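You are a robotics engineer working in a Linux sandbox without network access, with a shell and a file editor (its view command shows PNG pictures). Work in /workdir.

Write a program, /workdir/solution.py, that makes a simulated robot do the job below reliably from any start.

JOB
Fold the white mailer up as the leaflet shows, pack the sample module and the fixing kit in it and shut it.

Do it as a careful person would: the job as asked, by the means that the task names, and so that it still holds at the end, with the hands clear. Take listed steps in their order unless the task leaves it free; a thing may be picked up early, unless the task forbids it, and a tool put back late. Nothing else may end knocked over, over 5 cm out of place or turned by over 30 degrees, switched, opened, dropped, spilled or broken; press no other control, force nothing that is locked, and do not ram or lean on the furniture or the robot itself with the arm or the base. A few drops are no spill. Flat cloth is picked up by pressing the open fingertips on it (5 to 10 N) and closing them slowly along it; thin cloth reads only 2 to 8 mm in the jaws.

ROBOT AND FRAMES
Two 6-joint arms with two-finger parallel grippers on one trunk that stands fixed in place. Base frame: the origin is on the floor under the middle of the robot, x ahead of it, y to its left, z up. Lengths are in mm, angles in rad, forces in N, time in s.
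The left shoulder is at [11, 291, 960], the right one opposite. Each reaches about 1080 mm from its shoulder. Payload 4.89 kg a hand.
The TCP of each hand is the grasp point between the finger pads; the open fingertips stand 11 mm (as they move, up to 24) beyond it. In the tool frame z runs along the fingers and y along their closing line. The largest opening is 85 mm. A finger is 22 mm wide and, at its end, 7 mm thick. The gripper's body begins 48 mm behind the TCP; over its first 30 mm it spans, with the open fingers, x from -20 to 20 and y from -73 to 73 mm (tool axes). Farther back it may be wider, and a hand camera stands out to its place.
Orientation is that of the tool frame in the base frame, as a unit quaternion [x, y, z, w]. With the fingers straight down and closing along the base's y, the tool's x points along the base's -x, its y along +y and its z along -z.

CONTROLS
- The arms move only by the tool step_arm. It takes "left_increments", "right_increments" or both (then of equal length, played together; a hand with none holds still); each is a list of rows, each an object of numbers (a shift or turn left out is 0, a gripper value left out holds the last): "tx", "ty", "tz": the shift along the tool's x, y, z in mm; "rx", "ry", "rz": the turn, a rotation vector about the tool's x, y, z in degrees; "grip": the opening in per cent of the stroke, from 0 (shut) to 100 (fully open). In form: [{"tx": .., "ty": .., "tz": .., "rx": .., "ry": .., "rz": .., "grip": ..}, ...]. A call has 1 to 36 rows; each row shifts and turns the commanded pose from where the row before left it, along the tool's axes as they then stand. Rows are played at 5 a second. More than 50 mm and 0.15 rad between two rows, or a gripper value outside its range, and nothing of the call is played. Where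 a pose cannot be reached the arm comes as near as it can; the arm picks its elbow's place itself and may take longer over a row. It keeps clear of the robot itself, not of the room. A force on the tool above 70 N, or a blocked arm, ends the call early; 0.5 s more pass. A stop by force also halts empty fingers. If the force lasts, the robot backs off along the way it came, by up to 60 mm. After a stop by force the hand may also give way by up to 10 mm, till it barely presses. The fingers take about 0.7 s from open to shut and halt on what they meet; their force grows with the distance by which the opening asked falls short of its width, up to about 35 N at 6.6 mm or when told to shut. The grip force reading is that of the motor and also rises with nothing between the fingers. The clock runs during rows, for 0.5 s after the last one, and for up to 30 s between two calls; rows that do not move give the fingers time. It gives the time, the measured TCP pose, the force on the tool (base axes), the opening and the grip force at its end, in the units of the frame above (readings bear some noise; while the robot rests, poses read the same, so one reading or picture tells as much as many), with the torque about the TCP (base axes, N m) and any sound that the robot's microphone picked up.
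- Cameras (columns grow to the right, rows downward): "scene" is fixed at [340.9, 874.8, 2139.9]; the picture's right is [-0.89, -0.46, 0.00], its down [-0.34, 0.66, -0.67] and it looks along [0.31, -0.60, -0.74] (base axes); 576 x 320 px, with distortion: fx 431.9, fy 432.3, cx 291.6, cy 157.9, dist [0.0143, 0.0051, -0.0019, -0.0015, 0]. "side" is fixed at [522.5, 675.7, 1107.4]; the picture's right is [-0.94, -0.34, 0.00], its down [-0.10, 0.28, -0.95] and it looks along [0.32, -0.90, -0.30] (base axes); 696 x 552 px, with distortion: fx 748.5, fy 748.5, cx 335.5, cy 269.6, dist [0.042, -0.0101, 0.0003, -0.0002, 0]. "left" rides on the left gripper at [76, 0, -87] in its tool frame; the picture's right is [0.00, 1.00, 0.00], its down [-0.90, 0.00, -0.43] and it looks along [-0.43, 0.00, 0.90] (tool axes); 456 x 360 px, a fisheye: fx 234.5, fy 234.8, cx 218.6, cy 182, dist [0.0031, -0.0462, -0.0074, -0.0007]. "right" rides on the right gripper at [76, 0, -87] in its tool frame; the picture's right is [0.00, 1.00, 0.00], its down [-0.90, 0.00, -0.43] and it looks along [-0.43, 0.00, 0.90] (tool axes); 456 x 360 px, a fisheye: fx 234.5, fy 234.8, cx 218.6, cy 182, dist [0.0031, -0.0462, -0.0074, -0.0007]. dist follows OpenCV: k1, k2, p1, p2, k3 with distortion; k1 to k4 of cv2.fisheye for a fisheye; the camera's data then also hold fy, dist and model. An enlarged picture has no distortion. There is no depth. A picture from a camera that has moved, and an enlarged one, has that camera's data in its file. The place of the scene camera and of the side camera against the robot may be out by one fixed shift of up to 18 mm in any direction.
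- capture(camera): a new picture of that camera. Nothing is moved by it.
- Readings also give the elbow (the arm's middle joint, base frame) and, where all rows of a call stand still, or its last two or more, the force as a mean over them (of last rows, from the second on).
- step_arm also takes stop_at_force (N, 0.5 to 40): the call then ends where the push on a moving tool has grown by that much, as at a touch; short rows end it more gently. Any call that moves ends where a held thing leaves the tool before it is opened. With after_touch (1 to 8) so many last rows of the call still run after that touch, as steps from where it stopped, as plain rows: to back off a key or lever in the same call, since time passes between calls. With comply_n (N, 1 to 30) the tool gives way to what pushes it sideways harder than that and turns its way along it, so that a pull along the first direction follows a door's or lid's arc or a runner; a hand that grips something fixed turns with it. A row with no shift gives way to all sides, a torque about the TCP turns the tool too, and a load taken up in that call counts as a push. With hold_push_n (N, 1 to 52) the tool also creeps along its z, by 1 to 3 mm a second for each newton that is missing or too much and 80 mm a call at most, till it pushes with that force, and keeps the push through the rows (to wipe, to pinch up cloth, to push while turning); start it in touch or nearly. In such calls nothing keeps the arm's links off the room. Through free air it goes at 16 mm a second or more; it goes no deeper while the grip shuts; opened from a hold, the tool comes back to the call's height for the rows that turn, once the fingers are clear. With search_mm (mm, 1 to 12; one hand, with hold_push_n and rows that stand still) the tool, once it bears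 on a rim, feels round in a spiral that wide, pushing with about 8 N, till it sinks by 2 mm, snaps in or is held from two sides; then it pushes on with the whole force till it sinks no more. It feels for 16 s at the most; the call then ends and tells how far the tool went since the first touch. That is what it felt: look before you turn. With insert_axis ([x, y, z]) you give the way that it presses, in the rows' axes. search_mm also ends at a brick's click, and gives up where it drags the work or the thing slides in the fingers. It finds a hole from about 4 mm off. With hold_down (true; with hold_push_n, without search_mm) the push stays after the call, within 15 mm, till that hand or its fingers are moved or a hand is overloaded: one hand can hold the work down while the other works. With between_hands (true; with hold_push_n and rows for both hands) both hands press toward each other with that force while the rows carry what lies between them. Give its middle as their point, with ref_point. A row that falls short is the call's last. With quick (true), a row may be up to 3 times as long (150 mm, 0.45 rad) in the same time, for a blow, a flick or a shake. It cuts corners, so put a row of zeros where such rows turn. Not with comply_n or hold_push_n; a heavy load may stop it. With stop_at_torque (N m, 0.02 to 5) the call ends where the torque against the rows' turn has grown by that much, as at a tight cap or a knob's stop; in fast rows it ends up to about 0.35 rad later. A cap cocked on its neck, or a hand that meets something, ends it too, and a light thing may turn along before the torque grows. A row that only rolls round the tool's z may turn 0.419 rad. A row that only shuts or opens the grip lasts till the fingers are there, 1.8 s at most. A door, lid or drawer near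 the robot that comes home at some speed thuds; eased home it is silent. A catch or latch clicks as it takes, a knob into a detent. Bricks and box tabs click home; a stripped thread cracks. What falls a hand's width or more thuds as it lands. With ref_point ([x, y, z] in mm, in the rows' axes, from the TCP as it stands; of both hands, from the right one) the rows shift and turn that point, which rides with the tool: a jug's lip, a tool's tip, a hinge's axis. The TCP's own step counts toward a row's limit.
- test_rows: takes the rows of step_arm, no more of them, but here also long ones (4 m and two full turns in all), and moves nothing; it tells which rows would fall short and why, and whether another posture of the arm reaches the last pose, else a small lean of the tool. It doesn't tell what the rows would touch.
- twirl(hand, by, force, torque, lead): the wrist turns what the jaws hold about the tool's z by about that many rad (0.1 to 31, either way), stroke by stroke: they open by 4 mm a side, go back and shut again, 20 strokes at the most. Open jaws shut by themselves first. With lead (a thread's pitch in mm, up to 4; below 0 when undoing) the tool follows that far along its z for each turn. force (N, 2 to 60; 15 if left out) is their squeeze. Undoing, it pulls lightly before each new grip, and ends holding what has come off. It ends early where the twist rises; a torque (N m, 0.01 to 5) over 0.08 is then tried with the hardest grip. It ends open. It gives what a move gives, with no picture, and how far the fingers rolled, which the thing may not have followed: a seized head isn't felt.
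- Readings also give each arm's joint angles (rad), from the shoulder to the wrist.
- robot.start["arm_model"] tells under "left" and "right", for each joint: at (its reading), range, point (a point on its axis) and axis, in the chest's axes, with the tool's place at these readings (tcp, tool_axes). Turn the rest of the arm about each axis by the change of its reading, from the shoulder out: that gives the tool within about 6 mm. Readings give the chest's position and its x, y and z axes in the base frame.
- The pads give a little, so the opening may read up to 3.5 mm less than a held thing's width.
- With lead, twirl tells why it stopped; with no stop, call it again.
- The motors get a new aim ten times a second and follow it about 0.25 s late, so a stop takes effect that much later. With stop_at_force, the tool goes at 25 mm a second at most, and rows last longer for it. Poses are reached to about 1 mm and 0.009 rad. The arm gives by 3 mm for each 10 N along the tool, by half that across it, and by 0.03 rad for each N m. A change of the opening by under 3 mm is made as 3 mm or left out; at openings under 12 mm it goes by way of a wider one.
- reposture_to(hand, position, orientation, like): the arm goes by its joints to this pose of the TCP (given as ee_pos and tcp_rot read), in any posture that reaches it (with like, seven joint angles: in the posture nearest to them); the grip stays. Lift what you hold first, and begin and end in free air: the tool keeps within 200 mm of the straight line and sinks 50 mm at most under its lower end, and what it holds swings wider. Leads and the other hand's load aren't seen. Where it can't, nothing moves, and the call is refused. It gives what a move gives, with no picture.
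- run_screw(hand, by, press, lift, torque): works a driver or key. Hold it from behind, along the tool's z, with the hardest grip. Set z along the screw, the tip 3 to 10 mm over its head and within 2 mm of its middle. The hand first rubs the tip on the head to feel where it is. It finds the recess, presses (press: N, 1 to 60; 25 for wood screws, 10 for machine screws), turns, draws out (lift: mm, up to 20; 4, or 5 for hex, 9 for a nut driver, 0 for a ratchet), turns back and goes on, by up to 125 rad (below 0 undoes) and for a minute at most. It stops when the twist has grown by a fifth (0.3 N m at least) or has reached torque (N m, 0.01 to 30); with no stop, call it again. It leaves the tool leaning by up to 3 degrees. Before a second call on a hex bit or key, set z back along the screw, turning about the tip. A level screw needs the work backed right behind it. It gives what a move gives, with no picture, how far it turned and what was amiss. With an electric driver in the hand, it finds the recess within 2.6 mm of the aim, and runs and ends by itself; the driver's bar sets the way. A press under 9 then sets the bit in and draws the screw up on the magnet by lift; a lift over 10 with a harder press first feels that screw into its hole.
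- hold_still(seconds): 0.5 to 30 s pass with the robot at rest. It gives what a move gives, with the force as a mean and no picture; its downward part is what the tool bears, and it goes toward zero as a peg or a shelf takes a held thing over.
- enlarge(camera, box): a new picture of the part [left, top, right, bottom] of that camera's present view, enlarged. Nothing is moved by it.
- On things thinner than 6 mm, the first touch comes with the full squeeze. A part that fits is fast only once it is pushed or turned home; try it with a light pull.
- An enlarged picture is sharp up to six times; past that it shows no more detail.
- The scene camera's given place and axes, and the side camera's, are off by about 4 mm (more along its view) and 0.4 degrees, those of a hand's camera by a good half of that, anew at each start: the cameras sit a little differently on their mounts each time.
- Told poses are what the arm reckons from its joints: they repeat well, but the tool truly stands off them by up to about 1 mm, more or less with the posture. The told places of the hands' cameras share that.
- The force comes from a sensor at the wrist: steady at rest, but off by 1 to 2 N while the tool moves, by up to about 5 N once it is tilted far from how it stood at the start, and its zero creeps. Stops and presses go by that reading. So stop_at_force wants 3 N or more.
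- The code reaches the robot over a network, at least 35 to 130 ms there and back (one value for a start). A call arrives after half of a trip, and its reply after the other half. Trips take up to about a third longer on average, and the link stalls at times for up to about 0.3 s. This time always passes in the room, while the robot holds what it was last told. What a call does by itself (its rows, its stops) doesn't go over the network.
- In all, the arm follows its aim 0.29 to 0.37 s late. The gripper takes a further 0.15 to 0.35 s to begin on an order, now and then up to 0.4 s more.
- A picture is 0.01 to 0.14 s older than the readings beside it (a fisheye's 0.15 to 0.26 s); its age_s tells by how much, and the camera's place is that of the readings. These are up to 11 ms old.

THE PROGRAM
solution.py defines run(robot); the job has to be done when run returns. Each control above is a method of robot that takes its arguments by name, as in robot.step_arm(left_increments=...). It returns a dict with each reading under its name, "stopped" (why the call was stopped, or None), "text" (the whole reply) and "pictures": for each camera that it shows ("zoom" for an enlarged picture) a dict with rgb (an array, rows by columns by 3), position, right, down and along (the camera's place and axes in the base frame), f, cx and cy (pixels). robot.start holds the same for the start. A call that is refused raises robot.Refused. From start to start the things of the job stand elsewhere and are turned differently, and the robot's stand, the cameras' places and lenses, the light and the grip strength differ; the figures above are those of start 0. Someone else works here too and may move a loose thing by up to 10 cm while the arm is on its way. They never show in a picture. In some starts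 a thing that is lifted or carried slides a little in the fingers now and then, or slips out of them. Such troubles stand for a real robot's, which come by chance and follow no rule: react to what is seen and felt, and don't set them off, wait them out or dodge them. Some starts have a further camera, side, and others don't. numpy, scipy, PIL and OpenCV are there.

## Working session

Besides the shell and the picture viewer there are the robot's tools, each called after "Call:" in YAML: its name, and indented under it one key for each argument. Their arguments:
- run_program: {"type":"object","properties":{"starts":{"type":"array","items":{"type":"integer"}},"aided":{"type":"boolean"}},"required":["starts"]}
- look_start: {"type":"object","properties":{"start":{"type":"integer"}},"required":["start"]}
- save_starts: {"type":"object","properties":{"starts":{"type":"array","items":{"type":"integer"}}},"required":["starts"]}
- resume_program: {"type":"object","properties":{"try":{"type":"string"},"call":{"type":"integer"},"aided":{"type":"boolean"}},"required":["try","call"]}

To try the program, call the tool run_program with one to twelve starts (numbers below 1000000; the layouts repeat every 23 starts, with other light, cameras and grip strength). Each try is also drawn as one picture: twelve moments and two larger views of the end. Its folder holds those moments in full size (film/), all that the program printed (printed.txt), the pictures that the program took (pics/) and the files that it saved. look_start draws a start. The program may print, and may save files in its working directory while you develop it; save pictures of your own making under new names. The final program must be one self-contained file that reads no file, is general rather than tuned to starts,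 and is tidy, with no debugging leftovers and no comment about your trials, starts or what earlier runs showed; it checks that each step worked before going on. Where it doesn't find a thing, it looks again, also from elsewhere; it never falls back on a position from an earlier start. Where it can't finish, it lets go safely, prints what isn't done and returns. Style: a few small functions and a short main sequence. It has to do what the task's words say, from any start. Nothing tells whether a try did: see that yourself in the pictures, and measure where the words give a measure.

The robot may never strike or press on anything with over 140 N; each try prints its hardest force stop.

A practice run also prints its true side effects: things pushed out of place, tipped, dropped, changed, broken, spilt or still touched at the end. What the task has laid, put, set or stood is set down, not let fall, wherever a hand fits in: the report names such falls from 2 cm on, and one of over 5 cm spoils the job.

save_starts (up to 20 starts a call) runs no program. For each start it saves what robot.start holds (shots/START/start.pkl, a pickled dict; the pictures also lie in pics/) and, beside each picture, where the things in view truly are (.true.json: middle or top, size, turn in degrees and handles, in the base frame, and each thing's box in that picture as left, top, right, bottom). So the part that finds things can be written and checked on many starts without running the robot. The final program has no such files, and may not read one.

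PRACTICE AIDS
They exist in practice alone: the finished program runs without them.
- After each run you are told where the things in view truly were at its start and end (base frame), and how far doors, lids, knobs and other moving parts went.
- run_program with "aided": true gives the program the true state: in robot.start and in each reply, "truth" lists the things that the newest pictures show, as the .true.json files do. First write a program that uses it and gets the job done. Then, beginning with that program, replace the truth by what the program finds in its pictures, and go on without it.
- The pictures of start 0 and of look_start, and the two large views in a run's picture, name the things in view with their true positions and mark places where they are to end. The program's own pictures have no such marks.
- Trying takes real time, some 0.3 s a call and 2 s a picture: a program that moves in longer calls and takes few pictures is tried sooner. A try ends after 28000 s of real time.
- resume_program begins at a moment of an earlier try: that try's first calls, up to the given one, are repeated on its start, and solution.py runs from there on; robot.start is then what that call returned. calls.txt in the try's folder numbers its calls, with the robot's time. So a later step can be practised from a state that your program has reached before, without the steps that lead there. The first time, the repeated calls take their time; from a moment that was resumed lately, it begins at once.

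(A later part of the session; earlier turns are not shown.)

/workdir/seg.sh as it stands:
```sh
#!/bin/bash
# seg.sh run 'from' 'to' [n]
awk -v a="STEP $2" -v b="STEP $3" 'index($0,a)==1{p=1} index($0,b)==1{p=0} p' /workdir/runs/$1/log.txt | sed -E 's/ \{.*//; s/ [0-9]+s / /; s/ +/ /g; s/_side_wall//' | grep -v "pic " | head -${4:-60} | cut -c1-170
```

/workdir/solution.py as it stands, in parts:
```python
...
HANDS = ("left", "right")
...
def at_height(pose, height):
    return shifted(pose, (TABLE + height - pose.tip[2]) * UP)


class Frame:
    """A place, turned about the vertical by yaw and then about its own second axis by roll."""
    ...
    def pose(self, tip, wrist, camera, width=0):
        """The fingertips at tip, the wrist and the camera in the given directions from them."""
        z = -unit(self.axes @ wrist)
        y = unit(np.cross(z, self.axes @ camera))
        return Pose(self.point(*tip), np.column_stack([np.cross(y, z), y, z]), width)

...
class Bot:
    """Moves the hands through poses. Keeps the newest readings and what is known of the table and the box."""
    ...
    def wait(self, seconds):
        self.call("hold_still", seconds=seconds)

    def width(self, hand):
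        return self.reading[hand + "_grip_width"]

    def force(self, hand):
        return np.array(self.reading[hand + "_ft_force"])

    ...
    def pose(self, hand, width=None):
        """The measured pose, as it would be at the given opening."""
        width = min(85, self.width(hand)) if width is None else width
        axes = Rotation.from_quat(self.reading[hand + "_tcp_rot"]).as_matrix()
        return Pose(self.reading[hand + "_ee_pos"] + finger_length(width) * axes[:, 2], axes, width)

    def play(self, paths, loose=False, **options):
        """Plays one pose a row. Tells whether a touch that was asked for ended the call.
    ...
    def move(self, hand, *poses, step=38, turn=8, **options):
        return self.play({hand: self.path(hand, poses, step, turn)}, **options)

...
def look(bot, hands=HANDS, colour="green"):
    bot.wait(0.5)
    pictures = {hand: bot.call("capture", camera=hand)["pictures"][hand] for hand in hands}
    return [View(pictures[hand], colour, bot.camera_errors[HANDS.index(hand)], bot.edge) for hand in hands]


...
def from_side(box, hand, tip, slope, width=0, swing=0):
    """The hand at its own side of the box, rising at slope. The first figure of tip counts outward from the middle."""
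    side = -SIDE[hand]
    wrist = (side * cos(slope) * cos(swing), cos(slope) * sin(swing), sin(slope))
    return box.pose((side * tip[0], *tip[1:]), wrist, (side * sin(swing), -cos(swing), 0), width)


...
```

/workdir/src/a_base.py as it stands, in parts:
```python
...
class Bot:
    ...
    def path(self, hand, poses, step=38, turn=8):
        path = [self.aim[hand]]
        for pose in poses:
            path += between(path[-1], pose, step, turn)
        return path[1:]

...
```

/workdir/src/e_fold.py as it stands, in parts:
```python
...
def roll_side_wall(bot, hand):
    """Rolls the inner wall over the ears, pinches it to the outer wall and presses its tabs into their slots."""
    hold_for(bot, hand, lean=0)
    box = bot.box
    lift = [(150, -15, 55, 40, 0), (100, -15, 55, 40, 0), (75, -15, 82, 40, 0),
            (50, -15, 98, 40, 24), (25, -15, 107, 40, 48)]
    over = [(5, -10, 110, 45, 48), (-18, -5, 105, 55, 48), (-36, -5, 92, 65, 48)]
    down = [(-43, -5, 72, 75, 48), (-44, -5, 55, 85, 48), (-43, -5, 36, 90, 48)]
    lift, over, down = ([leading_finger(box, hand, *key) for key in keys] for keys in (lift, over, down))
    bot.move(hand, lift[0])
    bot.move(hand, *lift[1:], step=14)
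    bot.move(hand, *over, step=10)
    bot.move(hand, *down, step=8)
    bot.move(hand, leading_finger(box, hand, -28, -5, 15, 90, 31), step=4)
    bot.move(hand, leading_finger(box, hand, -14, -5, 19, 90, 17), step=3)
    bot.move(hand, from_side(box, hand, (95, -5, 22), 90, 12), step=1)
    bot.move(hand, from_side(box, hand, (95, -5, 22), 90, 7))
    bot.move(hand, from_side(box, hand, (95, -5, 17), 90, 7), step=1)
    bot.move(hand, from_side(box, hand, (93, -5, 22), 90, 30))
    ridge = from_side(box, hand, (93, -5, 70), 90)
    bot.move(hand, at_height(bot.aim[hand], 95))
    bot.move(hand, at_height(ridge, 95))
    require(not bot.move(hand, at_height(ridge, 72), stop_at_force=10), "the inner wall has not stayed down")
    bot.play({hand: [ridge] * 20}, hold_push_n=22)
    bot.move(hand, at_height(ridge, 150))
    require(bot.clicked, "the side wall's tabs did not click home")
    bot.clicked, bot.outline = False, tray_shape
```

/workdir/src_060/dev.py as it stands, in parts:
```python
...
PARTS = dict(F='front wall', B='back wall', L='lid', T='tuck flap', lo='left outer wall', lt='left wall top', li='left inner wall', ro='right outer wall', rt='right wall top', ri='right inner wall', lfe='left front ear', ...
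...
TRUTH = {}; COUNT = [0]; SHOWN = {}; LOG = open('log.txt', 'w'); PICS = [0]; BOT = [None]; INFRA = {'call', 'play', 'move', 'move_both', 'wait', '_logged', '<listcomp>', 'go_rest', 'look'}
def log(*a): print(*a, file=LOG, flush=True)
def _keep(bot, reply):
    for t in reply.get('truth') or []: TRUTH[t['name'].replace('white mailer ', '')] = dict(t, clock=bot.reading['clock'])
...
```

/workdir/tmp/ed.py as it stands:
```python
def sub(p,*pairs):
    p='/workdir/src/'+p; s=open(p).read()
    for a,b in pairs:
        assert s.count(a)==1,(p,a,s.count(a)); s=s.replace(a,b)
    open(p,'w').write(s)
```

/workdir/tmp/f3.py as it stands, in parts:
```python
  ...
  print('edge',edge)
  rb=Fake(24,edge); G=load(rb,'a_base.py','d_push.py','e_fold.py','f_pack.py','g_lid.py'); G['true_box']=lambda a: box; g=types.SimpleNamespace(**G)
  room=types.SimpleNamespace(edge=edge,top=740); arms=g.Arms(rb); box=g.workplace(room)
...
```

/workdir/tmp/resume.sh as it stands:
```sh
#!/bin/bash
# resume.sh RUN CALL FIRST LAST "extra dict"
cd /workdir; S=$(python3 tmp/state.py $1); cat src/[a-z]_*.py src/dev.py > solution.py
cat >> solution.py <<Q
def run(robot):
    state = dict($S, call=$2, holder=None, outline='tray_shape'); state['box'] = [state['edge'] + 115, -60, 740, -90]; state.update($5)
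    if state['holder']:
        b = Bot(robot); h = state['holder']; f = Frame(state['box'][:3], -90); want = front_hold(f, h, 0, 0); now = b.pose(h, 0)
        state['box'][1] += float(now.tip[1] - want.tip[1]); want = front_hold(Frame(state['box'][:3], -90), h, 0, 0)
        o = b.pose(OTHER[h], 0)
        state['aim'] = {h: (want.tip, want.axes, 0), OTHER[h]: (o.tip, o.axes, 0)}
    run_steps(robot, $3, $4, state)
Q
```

Call:
resume_program:
  try: "060_start226"
  call: 357
  aided: true

```text
start 226: the program ran to its end; ended at 663 s after 19 calls; force stops 0; side effects: none; picture: runs/061_start226/film.png
truly, at the start (base frame, mm): white mailer middle [795.0, -124.0, 741.0], turned -105.0 degrees; sample module middle [904.0, 220.0, 752.0], turned -173.0 degrees; white mailer inside top [798.0, -125.0, 743.0], turned -105.0 degrees; fixing kit middle [785.0, -642.0, 749.0], turned 28.0 degrees; white mailer right inner wall middle [741.0, -318.0, 741.0], turned to 0.0 degrees (shut 90.0, open 0.0); white mailer right wall top middle [750.0, -284.0, 741.0], turned to 0.0 degrees (shut 90.0, open 0.0); white mailer right front ear middle [681.0, -215.0, 741.0], turned to -0.0 degrees (shut 90.0, open 0.0); white mailer right outer wall middle [760.0, -250.0, 741.0], turned to -0.0 degrees (shut 90.0, open 0.0); white mailer right back ear middle [845.0, -261.0, 741.0], turned to 0.0 degrees (shut 90.0, open 0.0); white mailer front wall middle [711.0, -101.0, 741.0], turned to 0.0 degrees (shut 90.0, open 0.0); white mailer right lid wing middle [930.0, -276.0, 741.0], turned to 0.0 degrees (shut 90.0, open 0.0); white mailer back wall middle [878.0, -147.0, 741.0], turned to -0.0 degrees (shut 90.0, open 0.0)
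truly, at the end (base frame, mm): white mailer middle [766.0, -60.0, 741.0], turned -90.0 degrees; sample module middle [763.0, -62.0, 755.0], turned 90.0 degrees; white mailer inside top [770.0, -60.0, 743.0], turned -90.0 degrees; fixing kit middle [766.0, -60.0, 776.0], turned 91.0 degrees; white mailer right wall top middle [766.0, -155.0, 806.0], turned to 92.7 degrees (shut 90.0, open 0.0); white mailer left wall top middle [765.0, 35.0, 806.0], turned to 92.6 degrees (shut 90.0, open 0.0); white mailer right front ear middle [736.0, -155.0, 773.0], turned to 89.5 degrees (shut 90.0, open 0.0); white mailer left front ear middle [735.0, 35.0, 773.0], turned to 89.5 degrees (shut 90.0, open 0.0); white mailer right outer wall middle [766.0, -158.0, 774.0], turned to 89.6 degrees (shut 90.0, open 0.0); white mailer left outer wall middle [765.0, 39.0, 774.0], turned to 89.6 degrees (shut 90.0, open 0.0); white mailer right lid wing middle [768.0, -147.0, 780.0], turned to 89.1 degrees (shut 90.0, open 0.0); white mailer left lid wing middle [767.0, 27.0, 780.0], turned to 89.1 degrees (shut 90.0, open 0.0); white mailer right inner wall middle [766.0, -151.0, 774.0], turned to 86.7 degrees (shut 90.0, open 0.0); white mailer left inner wall middle [765.0, 31.0, 774.0], turned to 86.8 degrees (shut 90.0, open 0.0); white mailer right back ear middle [796.0, -155.0, 772.0], turned to 89.5 degrees (shut 90.0, open 0.0); white mailer left back ear middle [795.0, 35.0, 772.0], turned to 89.5 degrees (shut 90.0, open 0.0)
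truly, parts that move: white mailer right inner wall turns from 90 (shut) to 0 (open) degrees: 0 at the start, 0 to 109.5 on the way, 86.7 at the end; white mailer right wall top turns from 90 (shut) to 0 (open) degrees: 0 at the start, 0 to 99.4 on the way, 92.7 at the end; white mailer right front ear turns from 90 (shut) to 0 (open) degrees: -0 at the start, -15.6 to 167.7 on the way, 89.5 at the end; white mailer right outer wall turns from 90 (shut) to 0 (open) degrees: -0 at the start, -2.2 to 92.6 on the way, 89.6 at the end; white mailer right back ear turns from 90 (shut) to 0 (open) degrees: 0 at the start, -73.7 to 170.5 on the way, 89.5 at the end; white mailer front wall turns from 90 (shut) to 0 (open) degrees: 0 at the start, 0 to 142.2 on the way, 89.2 at the end; white mailer right lid wing turns from 90 (shut) to 0 (open) degrees: 0 at the start, -0.5 to 161.8 on the way, 89.1 at the end; white mailer back wall turns from 90 (shut) to 0 (open) degrees: -0 at the start, -0 to 161.1 on the way, 91.2 at the end
#376 END F=89 B=91 L=91 T=88 lo=90 lt=93 li=87 ro=90 rt=93 ri=87 lfe=90 rfe=90 lbe=90 rbe=90 lw=89 rw=89 box(766,-60,741;-90,0) mod(763,-62,755;90,0) kit(766,-60,776;91,0)
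```

```bash
cd /workdir && ./seg.sh 061_start226 "shutting" zz 40; tmp/resume.sh 060_start228 266 13 14 "dict(holder='left')"
```

```text
STEP shutting the lid
 BOXERR uv [0. 8.] 0.0
#358 find_box:429 T=52 lo=90 lt=93 li=87 ro=90 rt=93 ri=86 lfe=90 rfe=90 rbe=90 lw=86 rw=86 box(765,-60,741;-90,0) mod(762,-62,755;90,0) kit(765,-60,776;91,0) 
 FIT TRAY n=2 (766,-60;-89) share=0.90 err 0.7,0.2,0.6
#361 shut_lid:1097 r F=-1,0,0 w=57.6 z=224 F=90 B=91 L=11 lbe=90 
 FIT TRAY n=1 (765,-60;-89) share=0.95 err 0.3,0.3,1.0
#364 shut_lid:1099 r F=-1,0,1 w=57.6 z=195 
#365 shut_lid:1100 r F=-1,0,4 w=29.1 z=129 L=34 T=117 STOP stopped in row 10 (right hand): the held thing left the tool stopped in row 10 (right hand): the held thing lef
#366 shut_lid:1100 r F=-3,1,6 w=28.4 z=127 T=121 
#367 shut_lid:1101 r F=-3,1,6 w=29.1 z=105 L=52 T=128 lw=88 rw=88 
#368 shut_lid:1102 r F=-2,1,5 w=30.0 z=85 L=67 T=125 
#369 shut_lid:1104 r F=0,0,4 w=61.2 z=56 L=91 T=88 
#371 shut_lid:1106 r F=0,0,1 w=60.8 z=70 
#372 shut_lid:1107 r F=0,0,1 w=0.0 z=289 
 FIT TRAY n=2 (766,-59;-89) share=0.98 err -0.2,0.6,0.6
 CLEAR [4.3 4.6 4. 4.2 4.7 4.5]
PRINT END F=89 B=91 L=91 T=88 lo=90 lt=93 li=87 ro=90 rt=93 ri=87 lfe=90 rfe=90 lbe=90 rbe=90 lw=89 rw=89 box(766,-60,741;-90,0) mod(763,-62,755;90,0) kit(766,-60,776;91,
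```

Call:
resume_program:
  try: "060_start228"
  call: 266
  aided: true

```text
start 228: the program ran to its end; ended at 531 s after 23 calls; force stops 0; side effects: sp box front is still touched; picture: runs/062_start228/film.png
truly, at the start (base frame, mm): white mailer middle [786.0, -284.0, 741.0], turned -101.0 degrees; sample module middle [870.0, 49.0, 752.0], turned -154.0 degrees; white mailer inside top [790.0, -285.0, 743.0], turned -101.0 degrees; fixing kit middle [763.0, -605.0, 749.0], turned 122.0 degrees; white mailer left inner wall middle [824.0, -85.0, 741.0], turned to 0.0 degrees (shut 90.0, open 0.0); white mailer left front ear middle [725.0, -151.0, 741.0], turned to -0.0 degrees (shut 90.0, open 0.0); white mailer left wall top middle [818.0, -120.0, 741.0], turned to 0.0 degrees (shut 90.0, open 0.0); white mailer left outer wall middle [811.0, -155.0, 741.0], turned to -0.0 degrees (shut 90.0, open 0.0); white mailer front wall middle [701.0, -267.0, 741.0], turned to 0.0 degrees (shut 90.0, open 0.0)
truly, at the end (base frame, mm): white mailer middle [708.0, -60.0, 742.0], turned -90.0 degrees; sample module middle [794.0, 282.0, 752.0], turned -179.0 degrees; white mailer inside top [712.0, -60.0, 743.0], turned -90.0 degrees; fixing kit middle [792.0, -625.0, 749.0], turned -180.0 degrees; white mailer front wall middle [654.0, -60.0, 774.0], turned to 89.8 degrees (shut 90.0, open 0.0); white mailer right front ear middle [678.0, -155.0, 773.0], turned to 89.5 degrees (shut 90.0, open 0.0); white mailer right inner wall middle [708.0, -152.0, 775.0], turned to 85.8 degrees (shut 90.0, open 0.0); white mailer right outer wall middle [708.0, -159.0, 775.0], turned to 89.6 degrees (shut 90.0, open 0.0); white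 mailer right wall top middle [708.0, -155.0, 807.0], turned to 93.5 degrees (shut 90.0, open 0.0); white mailer left lid wing middle [779.0, 51.0, 856.0], turned to 0.1 degrees (shut 90.0, open 0.0); white mailer left wall top middle [708.0, 35.0, 807.0], turned to 89.1 degrees (shut 90.0, open 0.0); white mailer right back ear middle [738.0, -155.0, 773.0], turned to 89.5 degrees (shut 90.0, open 0.0); white mailer back wall middle [762.0, -60.0, 774.0], turned to 89.3 degrees (shut 90.0, open 0.0); white mailer left inner wall middle [708.0, 31.0, 775.0], turned to 90.3 degrees (shut 90.0, open 0.0); white mailer left outer wall middle [707.0, 38.0, 775.0], turned to 89.6 degrees (shut 90.0, open 0.0); white mailer lid middle [780.0, -60.0, 856.0], turned to -17.9 degrees (shut 90.0, open 0.0)
truly, parts that move: white mailer left inner wall turns from 90 (shut) to 0 (open) degrees: 0 at the start, 0 to 109.1 on the way, 90.3 at the end; white mailer left front ear turns from 90 (shut) to 0 (open) degrees: -0 at the start, -23.2 to 168.2 on the way, 89.8 at the end; white mailer left wall top turns from 90 (shut) to 0 (open) degrees: 0 at the start, 0 to 99.5 on the way, 89.1 at the end; white mailer left outer wall turns from 90 (shut) to 0 (open) degrees: -0 at the start, -0 to 93 on the way, 89.6 at the end; white mailer front wall turns from 90 (shut) to 0 (open) degrees: 0 at the start, 0 to 145 on the way, 89.8 at the end; white mailer right front ear turns from 90 (shut) to 0 (open) degrees: -0 at the start, -23.2 to 166.8 on the way, 89.5 at the end; white mailer right outer wall turns from 90 (shut) to 0 (open) degrees: -0 at the start, -0.2 to 93.1 on the way, 89.6 at the end; white mailer right wall top turns from 90 (shut) to 0 (open) degrees: 0 at the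 start, 0 to 99.5 on the way, 93.5 at the end
#289 END F=90 B=89 L=-18 lo=90 lt=89 li=90 ro=90 rt=94 ri=86 lfe=90 rfe=90 lbe=90 rbe=90 box(708,-60,742;-90,0) mod(794,282,752;-179,0) kit(792,-625,749;-180,0)
```

```bash
cd /workdir && ./seg.sh 062_start228 "locking the left" zz 40; ls runs | grep -E "^05[89]|^04[56]"; for r in 058_start214 058_start222 059_start220; do echo $r; ./seg.sh $r "locking the right" "packing the s" 60 | grep -v "take_front\|let_go\|hold_for"; done
```

```text
STEP locking the left wall
 BOXERR uv [ 2.9 -0. ] 0.0
#267 take_front_wall:720 r F=-1,0,0 w=60.0 z=76 F=90 B=89 L=-18 lo=45 ro=90 rt=94 ri=86 lfe=86 rfe=90 lbe=85 rbe=90 box(707,-62,742;-90,0) mod(794,282,752;-179,0) kit(792
#268 take_front_wall:721 r F=-1,1,0 w=60.0 z=22 
#269 take_front_wall:722 r F=-2,0,0 w=2.8 z=15 
#270 let_go:743 l F=0,0,-1 w=44.0 z=19 
#271 let_go:744 l F=-1,-1,-1 w=0.0 z=212 
#272 hold_for:776 l F=-1,0,-1 w=0.0 z=172 
#273 roll:875 l F=-1,0,-1 w=0.0 z=57 
#274 roll:876 l F=-1,0,-1 w=48.8 z=90 lo=77 lt=3 li=2 lfe=88 lbe=88 
#275 roll:877 l F=0,2,0 w=48.8 z=83 lo=90 lt=41 li=14 lfe=90 lbe=90 
#276 roll:878 l F=0,-1,2 w=48.8 z=38 lt=100 li=29 
#277 roll:879 l F=-1,-2,1 w=31.6 z=16 li=59 
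#278 roll:880 l F=0,-2,0 w=16.8 z=19 lt=75 li=96 box(708,-60,742;-90,0) STOP stopped in row 3 (left hand): the held thing left the tool; stopped in row 3 (left hand): the
#279 roll:880 l F=-1,-3,0 w=16.8 z=20 
#280 roll:881 l F=0,-1,-1 w=22.0 z=23 lt=70 li=107 STOP stopped in row 4 (left hand): the held thing left the tool; stopped in row 4 (left hand): the held thing left the 
#281 roll:881 l F=-1,-3,0 w=12.4 z=22 
#282 roll:882 l F=-1,-3,0 w=9.2 z=22 li=109 
#283 roll:883 l F=-2,-1,8 w=9.2 z=22 lt=71 
#284 roll:884 l F=0,0,0 w=30.4 z=22 lt=76 li=103 
#285 roll:886 l F=0,0,-1 w=30.4 z=95 
#286 roll:887 l F=0,0,-1 w=0.0 z=95 
#287 roll:888 l F=0,0,0 w=0.0 z=72 
#288 roll:889 l F=-6,-1,22 w=0.0 z=67 lt=90 li=90 heard: click, click
#289 roll:890 l F=0,0,-1 w=0.0 z=138 
PRINT END F=90 B=89 L=-18 lo=90 lt=89 li=90 ro=90 rt=94 ri=86 lfe=90 rfe=90 lbe=90 rbe=90 box(708,-60,742;-90,0) mod(794,282,752;-179,0) kit(792,-625,749;-180,0)
045_start46
045_start49
045_start59
045_start70
045_start74
045_start75
045_start80
045_start88
046_start100
046_start49
046_start59
046_start75
046_start80
046_start94
046_start96
046_start99
058_start214
058_start216
058_start220
058_start222
059_start220
058_start214
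STEP locking the right wall
 BOXERR uv [-0.7 -1. ] 0.0
#224 roll:865 r F=1,-1,-2 w=0.0 z=54 B=88 
#225 roll:866 r F=1,-1,-2 w=48.0 z=89 ro=78 rt=3 rfe=89 
#226 roll:867 r F=0,-2,0 w=48.0 z=83 ro=90 rt=44 ri=13 
#227 roll:868 r F=1,1,3 w=48.4 z=37 rt=99 ri=29 
#228 roll:869 r F=0,2,2 w=30.7 z=16 ri=58 
#229 roll:870 r F=0,5,-1 w=19.2 z=19 rt=80 ri=89 
#230 roll:871 r F=-1,4,-2 w=13.3 z=21 rt=70 ri=105 
#231 roll:872 r F=0,2,-3 w=9.3 z=21 ri=109 
#232 roll:873 r F=0,1,4 w=9.3 z=19 
#233 roll:874 r F=0,0,-1 w=30.4 z=22 rt=77 ri=102 
#234 roll:876 r F=0,0,0 w=30.4 z=96 
#235 roll:877 r F=0,0,-1 w=0.0 z=95 
#236 roll:878 r F=0,0,0 w=0.0 z=73 
#237 roll:879 r F=-3,1,21 w=0.0 z=67 rt=93 ri=87 heard: click, click
#238 roll:880 r F=1,0,-1 w=0.0 z=139 
STEP locking the left wall
 BOXERR uv [-0.7 0. ] 0.0
#245 roll:865 l F=0,0,0 w=0.0 z=56 
#246 roll:866 l F=1,1,-1 w=48.0 z=89 lo=78 lt=3 li=2 lfe=89 lbe=88 
#247 roll:867 l F=0,2,1 w=48.0 z=82 lo=90 lt=45 li=12 lbe=90 
#248 roll:868 l F=-1,0,4 w=48.0 z=37 lt=100 li=29 
#249 roll:869 l F=-1,-1,2 w=31.6 z=15 li=57 
#250 roll:870 l F=-1,-4,0 w=19.5 z=19 lt=81 li=88 box(707,-60,742;-90,0) 
#251 roll:871 l F=0,-3,-2 w=13.9 z=21 lt=71 li=104 
#252 roll:872 l F=0,1,-3 w=9.3 z=22 lt=73 li=107 box(707,-62,743;-90,1) 
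#253 roll:873 l F=-1,1,4 w=9.3 z=19 
#254 roll:874 l F=0,0,0 w=30.4 z=23 lt=77 li=102 
#255 roll:876 l F=0,0,0 w=30.4 z=96 
#256 roll:877 l F=0,0,0 w=0.0 z=95 
#257 roll:878 l F=0,0,1 w=0.0 z=73 
#258 roll:879 l F=-6,-1,23 w=0.0 z=67 lt=94 li=86 heard: click, click
#259 roll:880 l F=0,0,0 w=0.0 z=139 B=89 
058_start222
STEP locking the right wall
 BOXERR uv [ 1. -1.] 0.0
#241 roll:865 r F=0,1,1 w=0.0 z=55 
#242 roll:866 r F=0,1,1 w=47.6 z=89 ro=79 rt=3 ri=2 rfe=88 
#243 roll:867 r F=0,-1,1 w=47.6 z=82 ro=90 rt=45 ri=13 rfe=90 rbe=90 
#244 roll:868 r F=0,1,2 w=48.1 z=37 rt=100 ri=28 
#245 roll:869 r F=1,1,1 w=31.7 z=15 ri=57 
#246 roll:870 r F=0,2,-2 w=20.0 z=19 rt=81 ri=87 box(707,-62,743;-90,0) 
#247 roll:871 r F=0,1,-3 w=13.5 z=21 rt=71 ri=104 
#248 roll:872 r F=1,-2,-3 w=9.1 z=21 B=87 ri=109 box(707,-60,744;-90,0) 
#249 roll:873 r F=0,-3,1 w=9.1 z=19 box(707,-60,742;-90,0) 
#250 roll:874 r F=0,0,0 w=30.4 z=22 rt=77 ri=102 
#251 roll:876 r F=0,0,0 w=30.4 z=95 
#252 roll:877 r F=0,0,0 w=0.0 z=95 
#253 roll:878 r F=0,0,-1 w=0.0 z=72 
#254 roll:879 r F=-6,1,22 w=0.0 z=67 rt=95 ri=86 heard: click, click
#255 roll:880 r F=0,1,0 w=0.0 z=139 
STEP locking the left wall
 BOXERR uv [ 1. -0.] 0.0
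#262 roll:865 l F=0,-1,3 w=0.0 z=55 
#263 roll:866 l F=1,0,4 w=47.6 z=89 lo=77 lt=3 li=2 lfe=88 lbe=88 
#264 roll:867 l F=0,2,3 w=47.6 z=83 lo=90 lt=43 li=13 lfe=90 lbe=90 box(707,-62,742;-90,0) 
#265 roll:868 l F=0,0,2 w=48.1 z=38 lt=100 li=28 
#266 roll:869 l F=0,-1,1 w=31.7 z=17 li=58 
#267 roll:870 l F=1,-4,-1 w=19.5 z=19 lt=80 li=88 box(706,-59,743;-89,1) 
#268 roll:871 l F=0,0,0 w=22.1 z=22 li=100 box(707,-61,742;-90,0) STOP stopped in row 4 (left hand): the held thing left the tool; stopped in row 4 (left hand): the held 
#269 roll:871 l F=0,-1,0 w=12.5 z=23 heard: click, click
#270 roll:872 l F=0,-2,0 w=9.6 z=22 
#271 roll:873 l F=-2,-2,10 w=9.6 z=22 
#272 roll:874 l F=0,0,0 w=30.4 z=22 li=98 
#273 roll:876 l F=0,0,0 w=30.4 z=95 
#274 roll:877 l F=0,1,0 w=0.0 z=95 
#275 roll:878 l F=0,0,0 w=0.0 z=72 
#276 roll:879 l F=-5,0,22 w=0.0 z=67 lt=92 li=88 
#277 roll:880 l F=0,0,0 w=0.0 z=138 B=89 
059_start220
```

```bash
cd /workdir && cat src/[a-z]_*.py src/dev.py > solution.py && cat >> solution.py <<'E'
def run(robot):
    bot = Bot(robot); _keep(bot, robot.start); COUNT[0] = 285
    bot.aim = {h: bot.pose(h, 0) for h in HANDS}
    log(bot.aim['left'].tip, bot.aim['right'].tip, bot.force('left'), bot.force('right'))
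    look(bot)
    for i in range(4):
        bot.play({'left': [bot.aim['left']] * 5}, hold_push_n=22)
    log(bot.aim['left'].tip)
    bot.play({'left': [bot.aim['left']] * 15}, hold_push_n=35)
    bot.move('left', at_height(bot.aim['left'], 150))
    look(bot)
E
```

```text
(no output)
```

Call:
resume_program:
  try: "060_start228"
  call: 285
  aided: true

```text
start 228: the program ran to its end; ended at 537 s after 12 calls; force stops 0; side effects: sp box front is still touched; picture: runs/063_start228/film.png
truly, at the start (base frame, mm): white mailer middle [786.0, -284.0, 741.0], turned -101.0 degrees; sample module middle [870.0, 49.0, 752.0], turned -154.0 degrees; white mailer inside top [790.0, -285.0, 743.0], turned -101.0 degrees; fixing kit middle [763.0, -605.0, 749.0], turned 122.0 degrees; white mailer left inner wall middle [824.0, -85.0, 741.0], turned to 0.0 degrees (shut 90.0, open 0.0); white mailer left front ear middle [725.0, -151.0, 741.0], turned to -0.0 degrees (shut 90.0, open 0.0); white mailer left wall top middle [818.0, -120.0, 741.0], turned to 0.0 degrees (shut 90.0, open 0.0); white mailer left outer wall middle [811.0, -155.0, 741.0], turned to -0.0 degrees (shut 90.0, open 0.0); white mailer front wall middle [701.0, -267.0, 741.0], turned to 0.0 degrees (shut 90.0, open 0.0)
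truly, at the end (base frame, mm): white mailer middle [708.0, -62.0, 742.0], turned -90.0 degrees; sample module middle [794.0, 282.0, 752.0], turned -179.0 degrees; white mailer inside top [712.0, -62.0, 743.0], turned -90.0 degrees; fixing kit middle [792.0, -625.0, 749.0], turned -180.0 degrees; white mailer front wall middle [654.0, -62.0, 774.0], turned to 89.9 degrees (shut 90.0, open 0.0); white mailer right inner wall middle [708.0, -153.0, 774.0], turned to 85.8 degrees (shut 90.0, open 0.0); white mailer right outer wall middle [708.0, -160.0, 774.0], turned to 89.6 degrees (shut 90.0, open 0.0); white mailer right wall top middle [708.0, -157.0, 807.0], turned to 93.5 degrees (shut 90.0, open 0.0); white mailer left wall top middle [708.0, 33.0, 808.0], turned to 69.6 degrees (shut 90.0, open 0.0); white mailer left lid wing middle [781.0, 49.0, 856.0], turned to 0.1 degrees (shut 90.0, open 0.0); white mailer back wall middle [762.0, -62.0, 774.0], turned to 88.8 degrees (shut 90.0, open 0.0); white mailer left inner wall middle [708.0, 29.0, 777.0], turned to 108.4 degrees (shut 90.0, open 0.0); white mailer left outer wall middle [708.0, 37.0, 774.0], turned to 89.8 degrees (shut 90.0, open 0.0); white mailer left front ear middle [678.0, 33.0, 773.0], turned to 89.5 degrees (shut 90.0, open 0.0); white mailer left back ear middle [739.0, 33.0, 773.0], turned to 89.5 degrees (shut 90.0, open 0.0); white mailer lid middle [781.0, -62.0, 856.0], turned to -17.9 degrees (shut 90.0, open 0.0)
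truly, parts that move: white mailer left inner wall turns from 90 (shut) to 0 (open) degrees: 0 at the start, 0 to 110 on the way, 108.4 at the end; white mailer left front ear turns from 90 (shut) to 0 (open) degrees: -0 at the start, -0 to 90 on the way, 89.5 at the end; white mailer left wall top turns from 90 (shut) to 0 (open) degrees: 0 at the start, 0 to 99.5 on the way, 69.6 at the end; white mailer left outer wall turns from 90 (shut) to 0 (open) degrees: -0 at the start, -0 to 90.4 on the way, 89.8 at the end; white mailer front wall turns from 90 (shut) to 0 (open) degrees: 0 at the start, 0 to 89.9 on the way, 89.9 at the end; white mailer right lid wing turns from 90 (shut) to 0 (open) degrees: 0.1 at the start, 0.1 to 0.1 on the way, 0.1 at the end; white mailer left back ear turns from 90 (shut) to 0 (open) degrees: 85.3 at the start, 85.3 to 90 on the way, 89.5 at the end; white mailer right wall top turns from 90 (shut) to 0 (open) degrees: 93.6 at the start, 93.5 to 93.6 on the way, 93.5 at the end
```

```bash
cd /workdir && cat runs/063_start228/log.txt | cut -c1-260; grep -n "DEFS" -A32 model.py | head -70
```

```text
[701.4  32.9 813.4] [ 653.5 -104.6  754.7] [ 0.1 -0.3 -0.1] [-0.8  0.8  0. ]
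#286 523s run:1251  F=90 B=89 L=-18 lo=90 lt=70 li=109 ro=90 rt=94 ri=86 lfe=90 lbe=90 box(708,-62,742;-90,0) mod(794,282,752;-179,0) kit(792,-625,749;-180,0)  
#287 523s run:1251 pic left rbe=90  
#288 523s run:1251 pic right   
#289 525s run:1253 l F=-7,2,22 w=0.0 z=69   
#290 527s run:1253 l F=-7,2,22 w=0.0 z=69   
#291 529s run:1253 l F=-7,2,22 w=0.0 z=69   
#292 530s run:1253 l F=-4,1,22 w=0.0 z=69   
[702.3  32.6 808.8]
#293 534s run:1255 l F=-7,3,35 w=0.0 z=69   
#294 535s run:1256 l F=0,0,-1 w=0.0 z=132   
#296 536s run:1257 pic left   
#297 536s run:1257 pic right   
136:DEFS = _defs()
137-def blank(C, yaw, ang):
138-    y = np.radians(yaw); T = {'base': (np.array([C[0], C[1], 741.5]), rv(np.array([0, 0, y])))}; out = []
139:    for n, (par, pt, ax, poly) in DEFS.items():
140-        if par:
141-            o, R = T[par]; p = np.array([*pt, 0.]); Q = rv(np.array([*ax, 0.]) * np.radians(ang.get(n, 0)))
142-            T[n] = (o + R @ (p - Q @ p), R @ Q)
143-        out.append(Panel(n, *T[n], poly))
144-    return out
145-def dist(A, B, skip=(), cap=40):
146-    best = (cap, '', '')
147-    for a in A:
148-        for b in B:
149-            if np.linalg.norm(a.c - b.c) - a.rad - b.rad > best[0] or any(a.n.startswith(x) and (y == '*' or b.n == y) for x, y in skip): continue
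150-            for o in (a, b):
151-                if not hasattr(o, 'P'): o.P = o.pts()
152-            d = min(b.sdf(a.P).min(), a.sdf(b.P).min())
153-            if d < best[0]: best = (round(float(d), 1), a.n, b.n)
154-    return best
155-def floor(A, skip=('pad',), edge=560):
156-    best = (99, '')
157-    for a in A:
158-        if a.n.startswith(skip): continue
159-        P = a.P if hasattr(a, 'P') else a.pts(); P = P[P[:, 0] > edge]
160-        if len(P) and P[:, 2].min() - 740 < best[0]: best = (round(float(P[:, 2].min() - 740), 1), a.n)
161-    return best
162-def draw(groups, C, az, el, span=300, size=420, label=''):
163-    a, e = np.radians([az, el]); f = -np.array([np.cos(a) * np.cos(e), np.sin(a) * np.cos(e), np.sin(e)])
164-    r = np.array([-np.sin(a), np.cos(a), 0]); d = np.cross(f, r); im = np.full((size, size, 3), (70, 100, 30), np.uint8); F = []
165-    for G, col in groups:
166-        for o in G: F += [(f @ P.mean(0), P, col, o) for P in o.faces()]
167-    for _, P, col, o in sorted(F, key=lambda x: -x[0]):
168-        n = np.cross(P[1] - P[0], P[2] - P[0]); n /= np.linalg.norm(n) + 1e-9; k = .55 + .45 * abs(n @ (f * .8 + r * .45 + d * .4))
169-        Q = (np.column_stack([(P - C) @ r, (P - C) @ d]) * size / span + size / 2).round().astype(np.int32)
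170-        cv2.fillConvexPoly(im, Q, [min(255, int(c * k)) for c in col])
171-        if isinstance(o, Panel): cv2.line(im, tuple(map(int, Q[1])), tuple(map(int, Q[2])), (0, 0, 0), 1)
```

```bash
cd /workdir && cat > tmp/pinch.sh <<'E'
#!/bin/bash
# pinch.sh down release
cd /workdir; cat src/[a-z]_*.py src/dev.py > solution.py; cat >> solution.py <<Q
def changes():
    return ' '.join(f"{k}={TRUTH[PARTS[k]]['now']:.1f}" for k in ('lo','lt','li') if PARTS[k] in TRUTH)
def run(robot):
    bot = Bot(robot); _keep(bot, robot.start); COUNT[0] = 280; hand = 'left'
    box = Frame((707, -60, 740), -90); bot.aim = {h: bot.pose(h, 0) for h in HANDS}
    now = bot.pose(hand, 7); box = Frame((707, now.tip[1] - 95, 740), -90)
    bot.aim[hand] = from_side(box, hand, (95, -5, 22), 90, 7); log(now.tip, bot.aim[hand].tip, bot.width(hand), bot.force(hand))
    bot.wait(0.5)
    bot.move(hand, from_side(box, hand, (95, -5, $1), 90, 7), step=1)
    bot.move(hand, from_side(box, hand, (93, -5, $2), 90, 30))
    ridge = from_side(box, hand, (93, -5, 70), 90)
    bot.move(hand, at_height(bot.aim[hand], 95))
    bot.move(hand, at_height(ridge, 95))
    bot.move(hand, at_height(ridge, 72), stop_at_force=10)
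    bot.play({hand: [ridge] * 20}, hold_push_n=22)
    bot.move(hand, at_height(ridge, 150))
Q
E
chmod +x tmp/pinch.sh; tmp/pinch.sh 17 22
```

```text
(no output)
```

Call:
resume_program:
  try: "060_start228"
  call: 280
  aided: true

```text
start 228: the program ran to its end; ended at 529 s after 8 calls; force stops 0; side effects: sp box front is still touched; picture: runs/064_start228/film.png
truly, at the start (base frame, mm): white mailer middle [786.0, -284.0, 741.0], turned -101.0 degrees; sample module middle [870.0, 49.0, 752.0], turned -154.0 degrees; white mailer inside top [790.0, -285.0, 743.0], turned -101.0 degrees; fixing kit middle [763.0, -605.0, 749.0], turned 122.0 degrees; white mailer left inner wall middle [824.0, -85.0, 741.0], turned to 0.0 degrees (shut 90.0, open 0.0); white mailer left front ear middle [725.0, -151.0, 741.0], turned to -0.0 degrees (shut 90.0, open 0.0); white mailer left wall top middle [818.0, -120.0, 741.0], turned to 0.0 degrees (shut 90.0, open 0.0); white mailer left outer wall middle [811.0, -155.0, 741.0], turned to -0.0 degrees (shut 90.0, open 0.0); white mailer front wall middle [701.0, -267.0, 741.0], turned to 0.0 degrees (shut 90.0, open 0.0)
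truly, at the end (base frame, mm): white mailer middle [708.0, -62.0, 742.0], turned -90.0 degrees; sample module middle [794.0, 282.0, 752.0], turned -179.0 degrees; white mailer inside top [712.0, -62.0, 743.0], turned -90.0 degrees; fixing kit middle [792.0, -625.0, 749.0], turned -180.0 degrees; white mailer front wall middle [654.0, -62.0, 774.0], turned to 90.0 degrees (shut 90.0, open 0.0); white mailer right inner wall middle [707.0, -153.0, 774.0], turned to 85.8 degrees (shut 90.0, open 0.0); white mailer right outer wall middle [707.0, -160.0, 775.0], turned to 89.6 degrees (shut 90.0, open 0.0); white mailer right wall top middle [707.0, -157.0, 807.0], turned to 93.5 degrees (shut 90.0, open 0.0); white mailer left lid wing middle [780.0, 49.0, 856.0], turned to 0.1 degrees (shut 90.0, open 0.0); white mailer left wall top middle [708.0, 33.0, 807.0], turned to 89.5 degrees (shut 90.0, open 0.0); white mailer back wall middle [762.0, -62.0, 774.0], turned to 89.2 degrees (shut 90.0, open 0.0); white mailer left inner wall middle [708.0, 30.0, 775.0], turned to 89.9 degrees (shut 90.0, open 0.0); white mailer left outer wall middle [708.0, 37.0, 774.0], turned to 89.6 degrees (shut 90.0, open 0.0); white mailer lid middle [780.0, -62.0, 856.0], turned to -17.9 degrees (shut 90.0, open 0.0); white mailer left front ear middle [678.0, 33.0, 773.0], turned to 89.5 degrees (shut 90.0, open 0.0); white mailer left back ear middle [738.0, 33.0, 773.0], turned to 89.5 degrees (shut 90.0, open 0.0)
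truly, parts that move: white mailer left inner wall turns from 90 (shut) to 0 (open) degrees: 0 at the start, 0 to 110 on the way, 89.9 at the end; white mailer left front ear turns from 90 (shut) to 0 (open) degrees: -0 at the start, -0 to 90 on the way, 89.5 at the end; white mailer left wall top turns from 90 (shut) to 0 (open) degrees: 0 at the start, 0 to 99.5 on the way, 89.5 at the end; white mailer left outer wall turns from 90 (shut) to 0 (open) degrees: -0 at the start, -0 to 90.4 on the way, 89.6 at the end; white mailer front wall turns from 90 (shut) to 0 (open) degrees: 0 at the start, 0 to 90 on the way, 90 at the end; white mailer right lid wing turns from 90 (shut) to 0 (open) degrees: 0.1 at the start, 0.1 to 0.1 on the way, 0.1 at the end; white mailer left back ear turns from 90 (shut) to 0 (open) degrees: 85.3 at the start, 85.3 to 90 on the way, 89.5 at the end; white mailer right wall top turns from 90 (shut) to 0 (open) degrees: 93.6 at the start, 93.5 to 93.6 on the way, 93.5 at the end
```

```bash
cd /workdir && cat runs/064_start228/log.txt | cut -c1-200; tmp/pinch.sh 13 13
```

```text
[701.2  34.7 761.6] [702.   34.7 762. ] 9.2 [-0.5 -3.9 -2.1]
#281 516s run:1254  lo=90.0 lt=70.1 li=110.0  
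#282 518s run:1255 l F=0,-5,2 w=9.2 z=20 lo=90.0 lt=70.3 li=109.8  
#283 519s run:1256 l F=0,0,-1 w=30.4 z=23 lo=89.7 lt=75.5 li=103.7  
#284 520s run:1258 l F=0,0,-1 w=30.4 z=96 lo=89.7 lt=75.8 li=103.4  
#285 522s run:1259 l F=0,0,0 w=0.0 z=96 lo=89.7 lt=76.1 li=103.1  
#286 523s run:1260 l F=0,0,0 w=0.0 z=73 lo=89.7 lt=76.3 li=102.9  
#287 528s run:1261 l F=-6,0,22 w=0.0 z=67 lo=90.4 lt=90.6 li=89.8  heard: click, click
#288 529s run:1262 l F=0,0,-1 w=0.0 z=138 lo=89.6 lt=89.5 li=89.9  
```

Call:
resume_program:
  try: "060_start228"
  call: 280
  aided: true

```text
start 228: the program ran to its end; ended at 530 s after 8 calls; force stops 0; side effects: sp box front is still touched; picture: runs/065_start228/film.png
truly, at the start (base frame, mm): white mailer middle [786.0, -284.0, 741.0], turned -101.0 degrees; sample module middle [870.0, 49.0, 752.0], turned -154.0 degrees; white mailer inside top [790.0, -285.0, 743.0], turned -101.0 degrees; fixing kit middle [763.0, -605.0, 749.0], turned 122.0 degrees; white mailer left inner wall middle [824.0, -85.0, 741.0], turned to 0.0 degrees (shut 90.0, open 0.0); white mailer left front ear middle [725.0, -151.0, 741.0], turned to -0.0 degrees (shut 90.0, open 0.0); white mailer left wall top middle [818.0, -120.0, 741.0], turned to 0.0 degrees (shut 90.0, open 0.0); white mailer left outer wall middle [811.0, -155.0, 741.0], turned to -0.0 degrees (shut 90.0, open 0.0); white mailer front wall middle [701.0, -267.0, 741.0], turned to 0.0 degrees (shut 90.0, open 0.0)
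truly, at the end (base frame, mm): white mailer middle [708.0, -62.0, 742.0], turned -90.0 degrees; sample module middle [794.0, 282.0, 752.0], turned -179.0 degrees; white mailer inside top [712.0, -62.0, 743.0], turned -90.0 degrees; fixing kit middle [792.0, -625.0, 749.0], turned -180.0 degrees; white mailer front wall middle [654.0, -62.0, 774.0], turned to 90.0 degrees (shut 90.0, open 0.0); white mailer right inner wall middle [707.0, -153.0, 775.0], turned to 85.8 degrees (shut 90.0, open 0.0); white mailer right outer wall middle [707.0, -160.0, 775.0], turned to 89.6 degrees (shut 90.0, open 0.0); white mailer right wall top middle [708.0, -157.0, 807.0], turned to 93.5 degrees (shut 90.0, open 0.0); white mailer left lid wing middle [780.0, 49.0, 856.0], turned to 0.1 degrees (shut 90.0, open 0.0); white mailer left wall top middle [708.0, 33.0, 807.0], turned to 90.2 degrees (shut 90.0, open 0.0); white mailer right back ear middle [738.0, -157.0, 773.0], turned to 89.5 degrees (shut 90.0, open 0.0); white mailer back wall middle [762.0, -62.0, 774.0], turned to 89.2 degrees (shut 90.0, open 0.0); white mailer left inner wall middle [708.0, 30.0, 775.0], turned to 89.2 degrees (shut 90.0, open 0.0); white mailer left outer wall middle [708.0, 37.0, 774.0], turned to 89.6 degrees (shut 90.0, open 0.0); white mailer lid middle [779.0, -62.0, 856.0], turned to -17.9 degrees (shut 90.0, open 0.0); white mailer left front ear middle [678.0, 33.0, 773.0], turned to 89.5 degrees (shut 90.0, open 0.0)
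truly, parts that move: white mailer left inner wall turns from 90 (shut) to 0 (open) degrees: 0 at the start, 0 to 110 on the way, 89.2 at the end; white mailer left front ear turns from 90 (shut) to 0 (open) degrees: -0 at the start, -0 to 89.8 on the way, 89.5 at the end; white mailer left wall top turns from 90 (shut) to 0 (open) degrees: 0 at the start, 0 to 91.3 on the way, 90.2 at the end; white mailer left outer wall turns from 90 (shut) to 0 (open) degrees: -0 at the start, -0 to 90.3 on the way, 89.6 at the end; white mailer front wall turns from 90 (shut) to 0 (open) degrees: 0 at the start, 0 to 90 on the way, 90 at the end; white mailer right inner wall turns from 90 (shut) to 0 (open) degrees: 85.8 at the start, 85.8 to 85.8 on the way, 85.8 at the end; white mailer right outer wall turns from 90 (shut) to 0 (open) degrees: 89.6 at the start, 89.6 to 89.6 on the way, 89.6 at the end; white mailer right wall top turns from 90 (shut) to 0 (open) degrees: 93.6 at the start, 93.5 to 93.6 on the way, 93.5 at the end
```

```bash
cd /workdir && cat runs/065_start228/log.txt | cut -c1-200
```

```text
[701.2  34.7 761.6] [702.   34.7 762. ] 9.2 [-0.5 -3.9 -2.1]
#281 516s run:1254  lo=90.0 lt=70.1 li=110.0  
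#282 518s run:1255 l F=-2,-4,10 w=9.2 z=20 lo=90.0 lt=70.5 li=109.6  
#283 520s run:1256 l F=0,-1,0 w=30.4 z=14 lo=89.7 lt=75.4 li=103.8  
#284 521s run:1258 l F=0,0,-1 w=30.4 z=96 lo=89.7 lt=75.7 li=103.4  
#285 523s run:1259 l F=0,0,-1 w=0.0 z=96 lo=89.7 lt=76.0 li=103.2  
#286 524s run:1260 l F=0,0,0 w=0.0 z=73 lo=89.7 lt=76.2 li=103.0  
#287 529s run:1261 l F=-7,0,24 w=0.0 z=67 lo=90.3 lt=91.3 li=89.1  heard: click, click
#288 530s run:1262 l F=0,0,-1 w=0.0 z=138 lo=89.6 lt=90.2 li=89.2  
```

```bash
cd /workdir && python3 - <<'E'
import sys; sys.path.insert(0,'tmp')
from ed import sub
sub('e_fold.py',
('''    bot.move(hand, from_side(box, hand, (95, -5, 17), 90, 7), step=1)
    bot.move(hand, from_side(box, hand, (93, -5, 22), 90, 30))
''','''    bot.move(hand, from_side(box, hand, (95, -5, 13), 90, 7), step=1)
    bot.move(hand, from_side(box, hand, (93, -5, 13), 90, 30))
'''))
E
./mk.sh 4 6 058_start220
```

```text
resume at call 90 raising the front wall
```

Call:
resume_program:
  try: "058_start220"
  call: 90
  aided: true

```text
start 220: the program ran to its end; ended at 231 s after 44 calls; force stops 0; side effects: sp box front is still touched; picture: runs/066_start220/film.png
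truly, at the start (base frame, mm): white mailer middle [779.0, -307.0, 741.0], turned -9.0 degrees; sample module middle [716.0, 166.0, 752.0], turned 96.0 degrees; white mailer inside top [780.0, -303.0, 743.0], turned -9.0 degrees; fixing kit middle [717.0, -532.0, 749.0], turned -8.0 degrees; white mailer left front ear middle [649.0, -372.0, 741.0], turned to -0.0 degrees (shut 90.0, open 0.0); white mailer left lid wing middle [697.0, -120.0, 741.0], turned to 0.0 degrees (shut 90.0, open 0.0); white mailer left inner wall middle [580.0, -275.0, 741.0], turned to -0.0 degrees (shut 90.0, open 0.0); white mailer left wall top middle [615.0, -281.0, 741.0], turned to -0.0 degrees (shut 90.0, open 0.0); white mailer left outer wall middle [650.0, -286.0, 741.0], turned to -0.0 degrees (shut 90.0, open 0.0); white mailer left back ear middle [675.0, -204.0, 741.0], turned to 0.0 degrees (shut 90.0, open 0.0); white mailer tuck flap middle [819.0, -57.0, 741.0], turned to -0.0 degrees (shut 90.0, open 0.0); white mailer front wall middle [766.0, -392.0, 741.0], turned to 0.0 degrees (shut 90.0, open 0.0); white mailer lid middle [806.0, -137.0, 741.0], turned to -0.0 degrees (shut 90.0, open 0.0); white mailer back wall middle [793.0, -221.0, 741.0], turned to -0.0 degrees (shut 90.0, open 0.0)
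truly, at the end (base frame, mm): white mailer middle [708.0, -60.0, 742.0], turned -90.0 degrees; sample module middle [794.0, 282.0, 752.0], turned -180.0 degrees; white mailer inside top [712.0, -60.0, 743.0], turned -90.0 degrees; fixing kit middle [793.0, -625.0, 749.0], turned 0.0 degrees; white mailer front wall middle [646.0, -60.0, 773.0], turned to 74.8 degrees (shut 90.0, open 0.0); white mailer left front ear middle [646.0, 59.0, 772.0], turned to -1.0 degrees (shut 90.0, open 0.0); white mailer left outer wall middle [709.0, 71.0, 742.0], turned to 0.1 degrees (shut 90.0, open 0.0); white mailer back wall middle [766.0, -60.0, 774.0], turned to 84.1 degrees (shut 90.0, open 0.0); white mailer left wall top middle [709.0, 107.0, 742.0], turned to -0.0 degrees (shut 90.0, open 0.0); white mailer lid middle [761.0, -60.0, 858.0], turned to 15.5 degrees (shut 90.0, open 0.0); white mailer left back ear middle [780.0, 54.0, 771.0], turned to -37.4 degrees (shut 90.0, open 0.0); white mailer left lid wing middle [761.0, 51.0, 858.0], turned to 0.0 degrees (shut 90.0, open 0.0); white mailer right front ear middle [646.0, -179.0, 772.0], turned to -1.0 degrees (shut 90.0, open 0.0); white mailer left inner wall middle [709.0, 142.0, 742.0], turned to -0.0 degrees (shut 90.0, open 0.0); white mailer right outer wall middle [708.0, -191.0, 742.0], turned to 0.3 degrees (shut 90.0, open 0.0); white mailer tuck flap middle [748.0, -60.0, 938.0], turned to -1.3 degrees (shut 90.0, open 0.0)
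truly, parts that move: white mailer left front ear turns from 90 (shut) to 0 (open) degrees: -0 at the start, -6 to 0.1 on the way, -1 at the end; white mailer left lid wing turns from 90 (shut) to 0 (open) degrees: 0 at the start, 0 to 0 on the way, 0 at the end; white mailer left inner wall turns from 90 (shut) to 0 (open) degrees: -0 at the start, -0.1 to -0 on the way, -0 at the end; white mailer left wall top turns from 90 (shut) to 0 (open) degrees: -0 at the start, -0 to -0 on the way, -0 at the end; white mailer left outer wall turns from 90 (shut) to 0 (open) degrees: -0 at the start, -0.2 to 0.1 on the way, 0.1 at the end; white mailer left back ear turns from 90 (shut) to 0 (open) degrees: 0 at the start, -37.5 to 0 on the way, -37.4 at the end; white mailer tuck flap turns from 90 (shut) to 0 (open) degrees: -0 at the start, -3 to -0 on the way, -1.3 at the end; white mailer front wall turns from 90 (shut) to 0 (open) degrees: 0 at the start, 0 to 137.8 on the way, 74.8 at the end
#134 END F=75 B=84 L=16 lbe=-37 rbe=-37 box(708,-60,742;-90,0) mod(794,282,752;-180,0) kit(793,-625,749;0,0)
```

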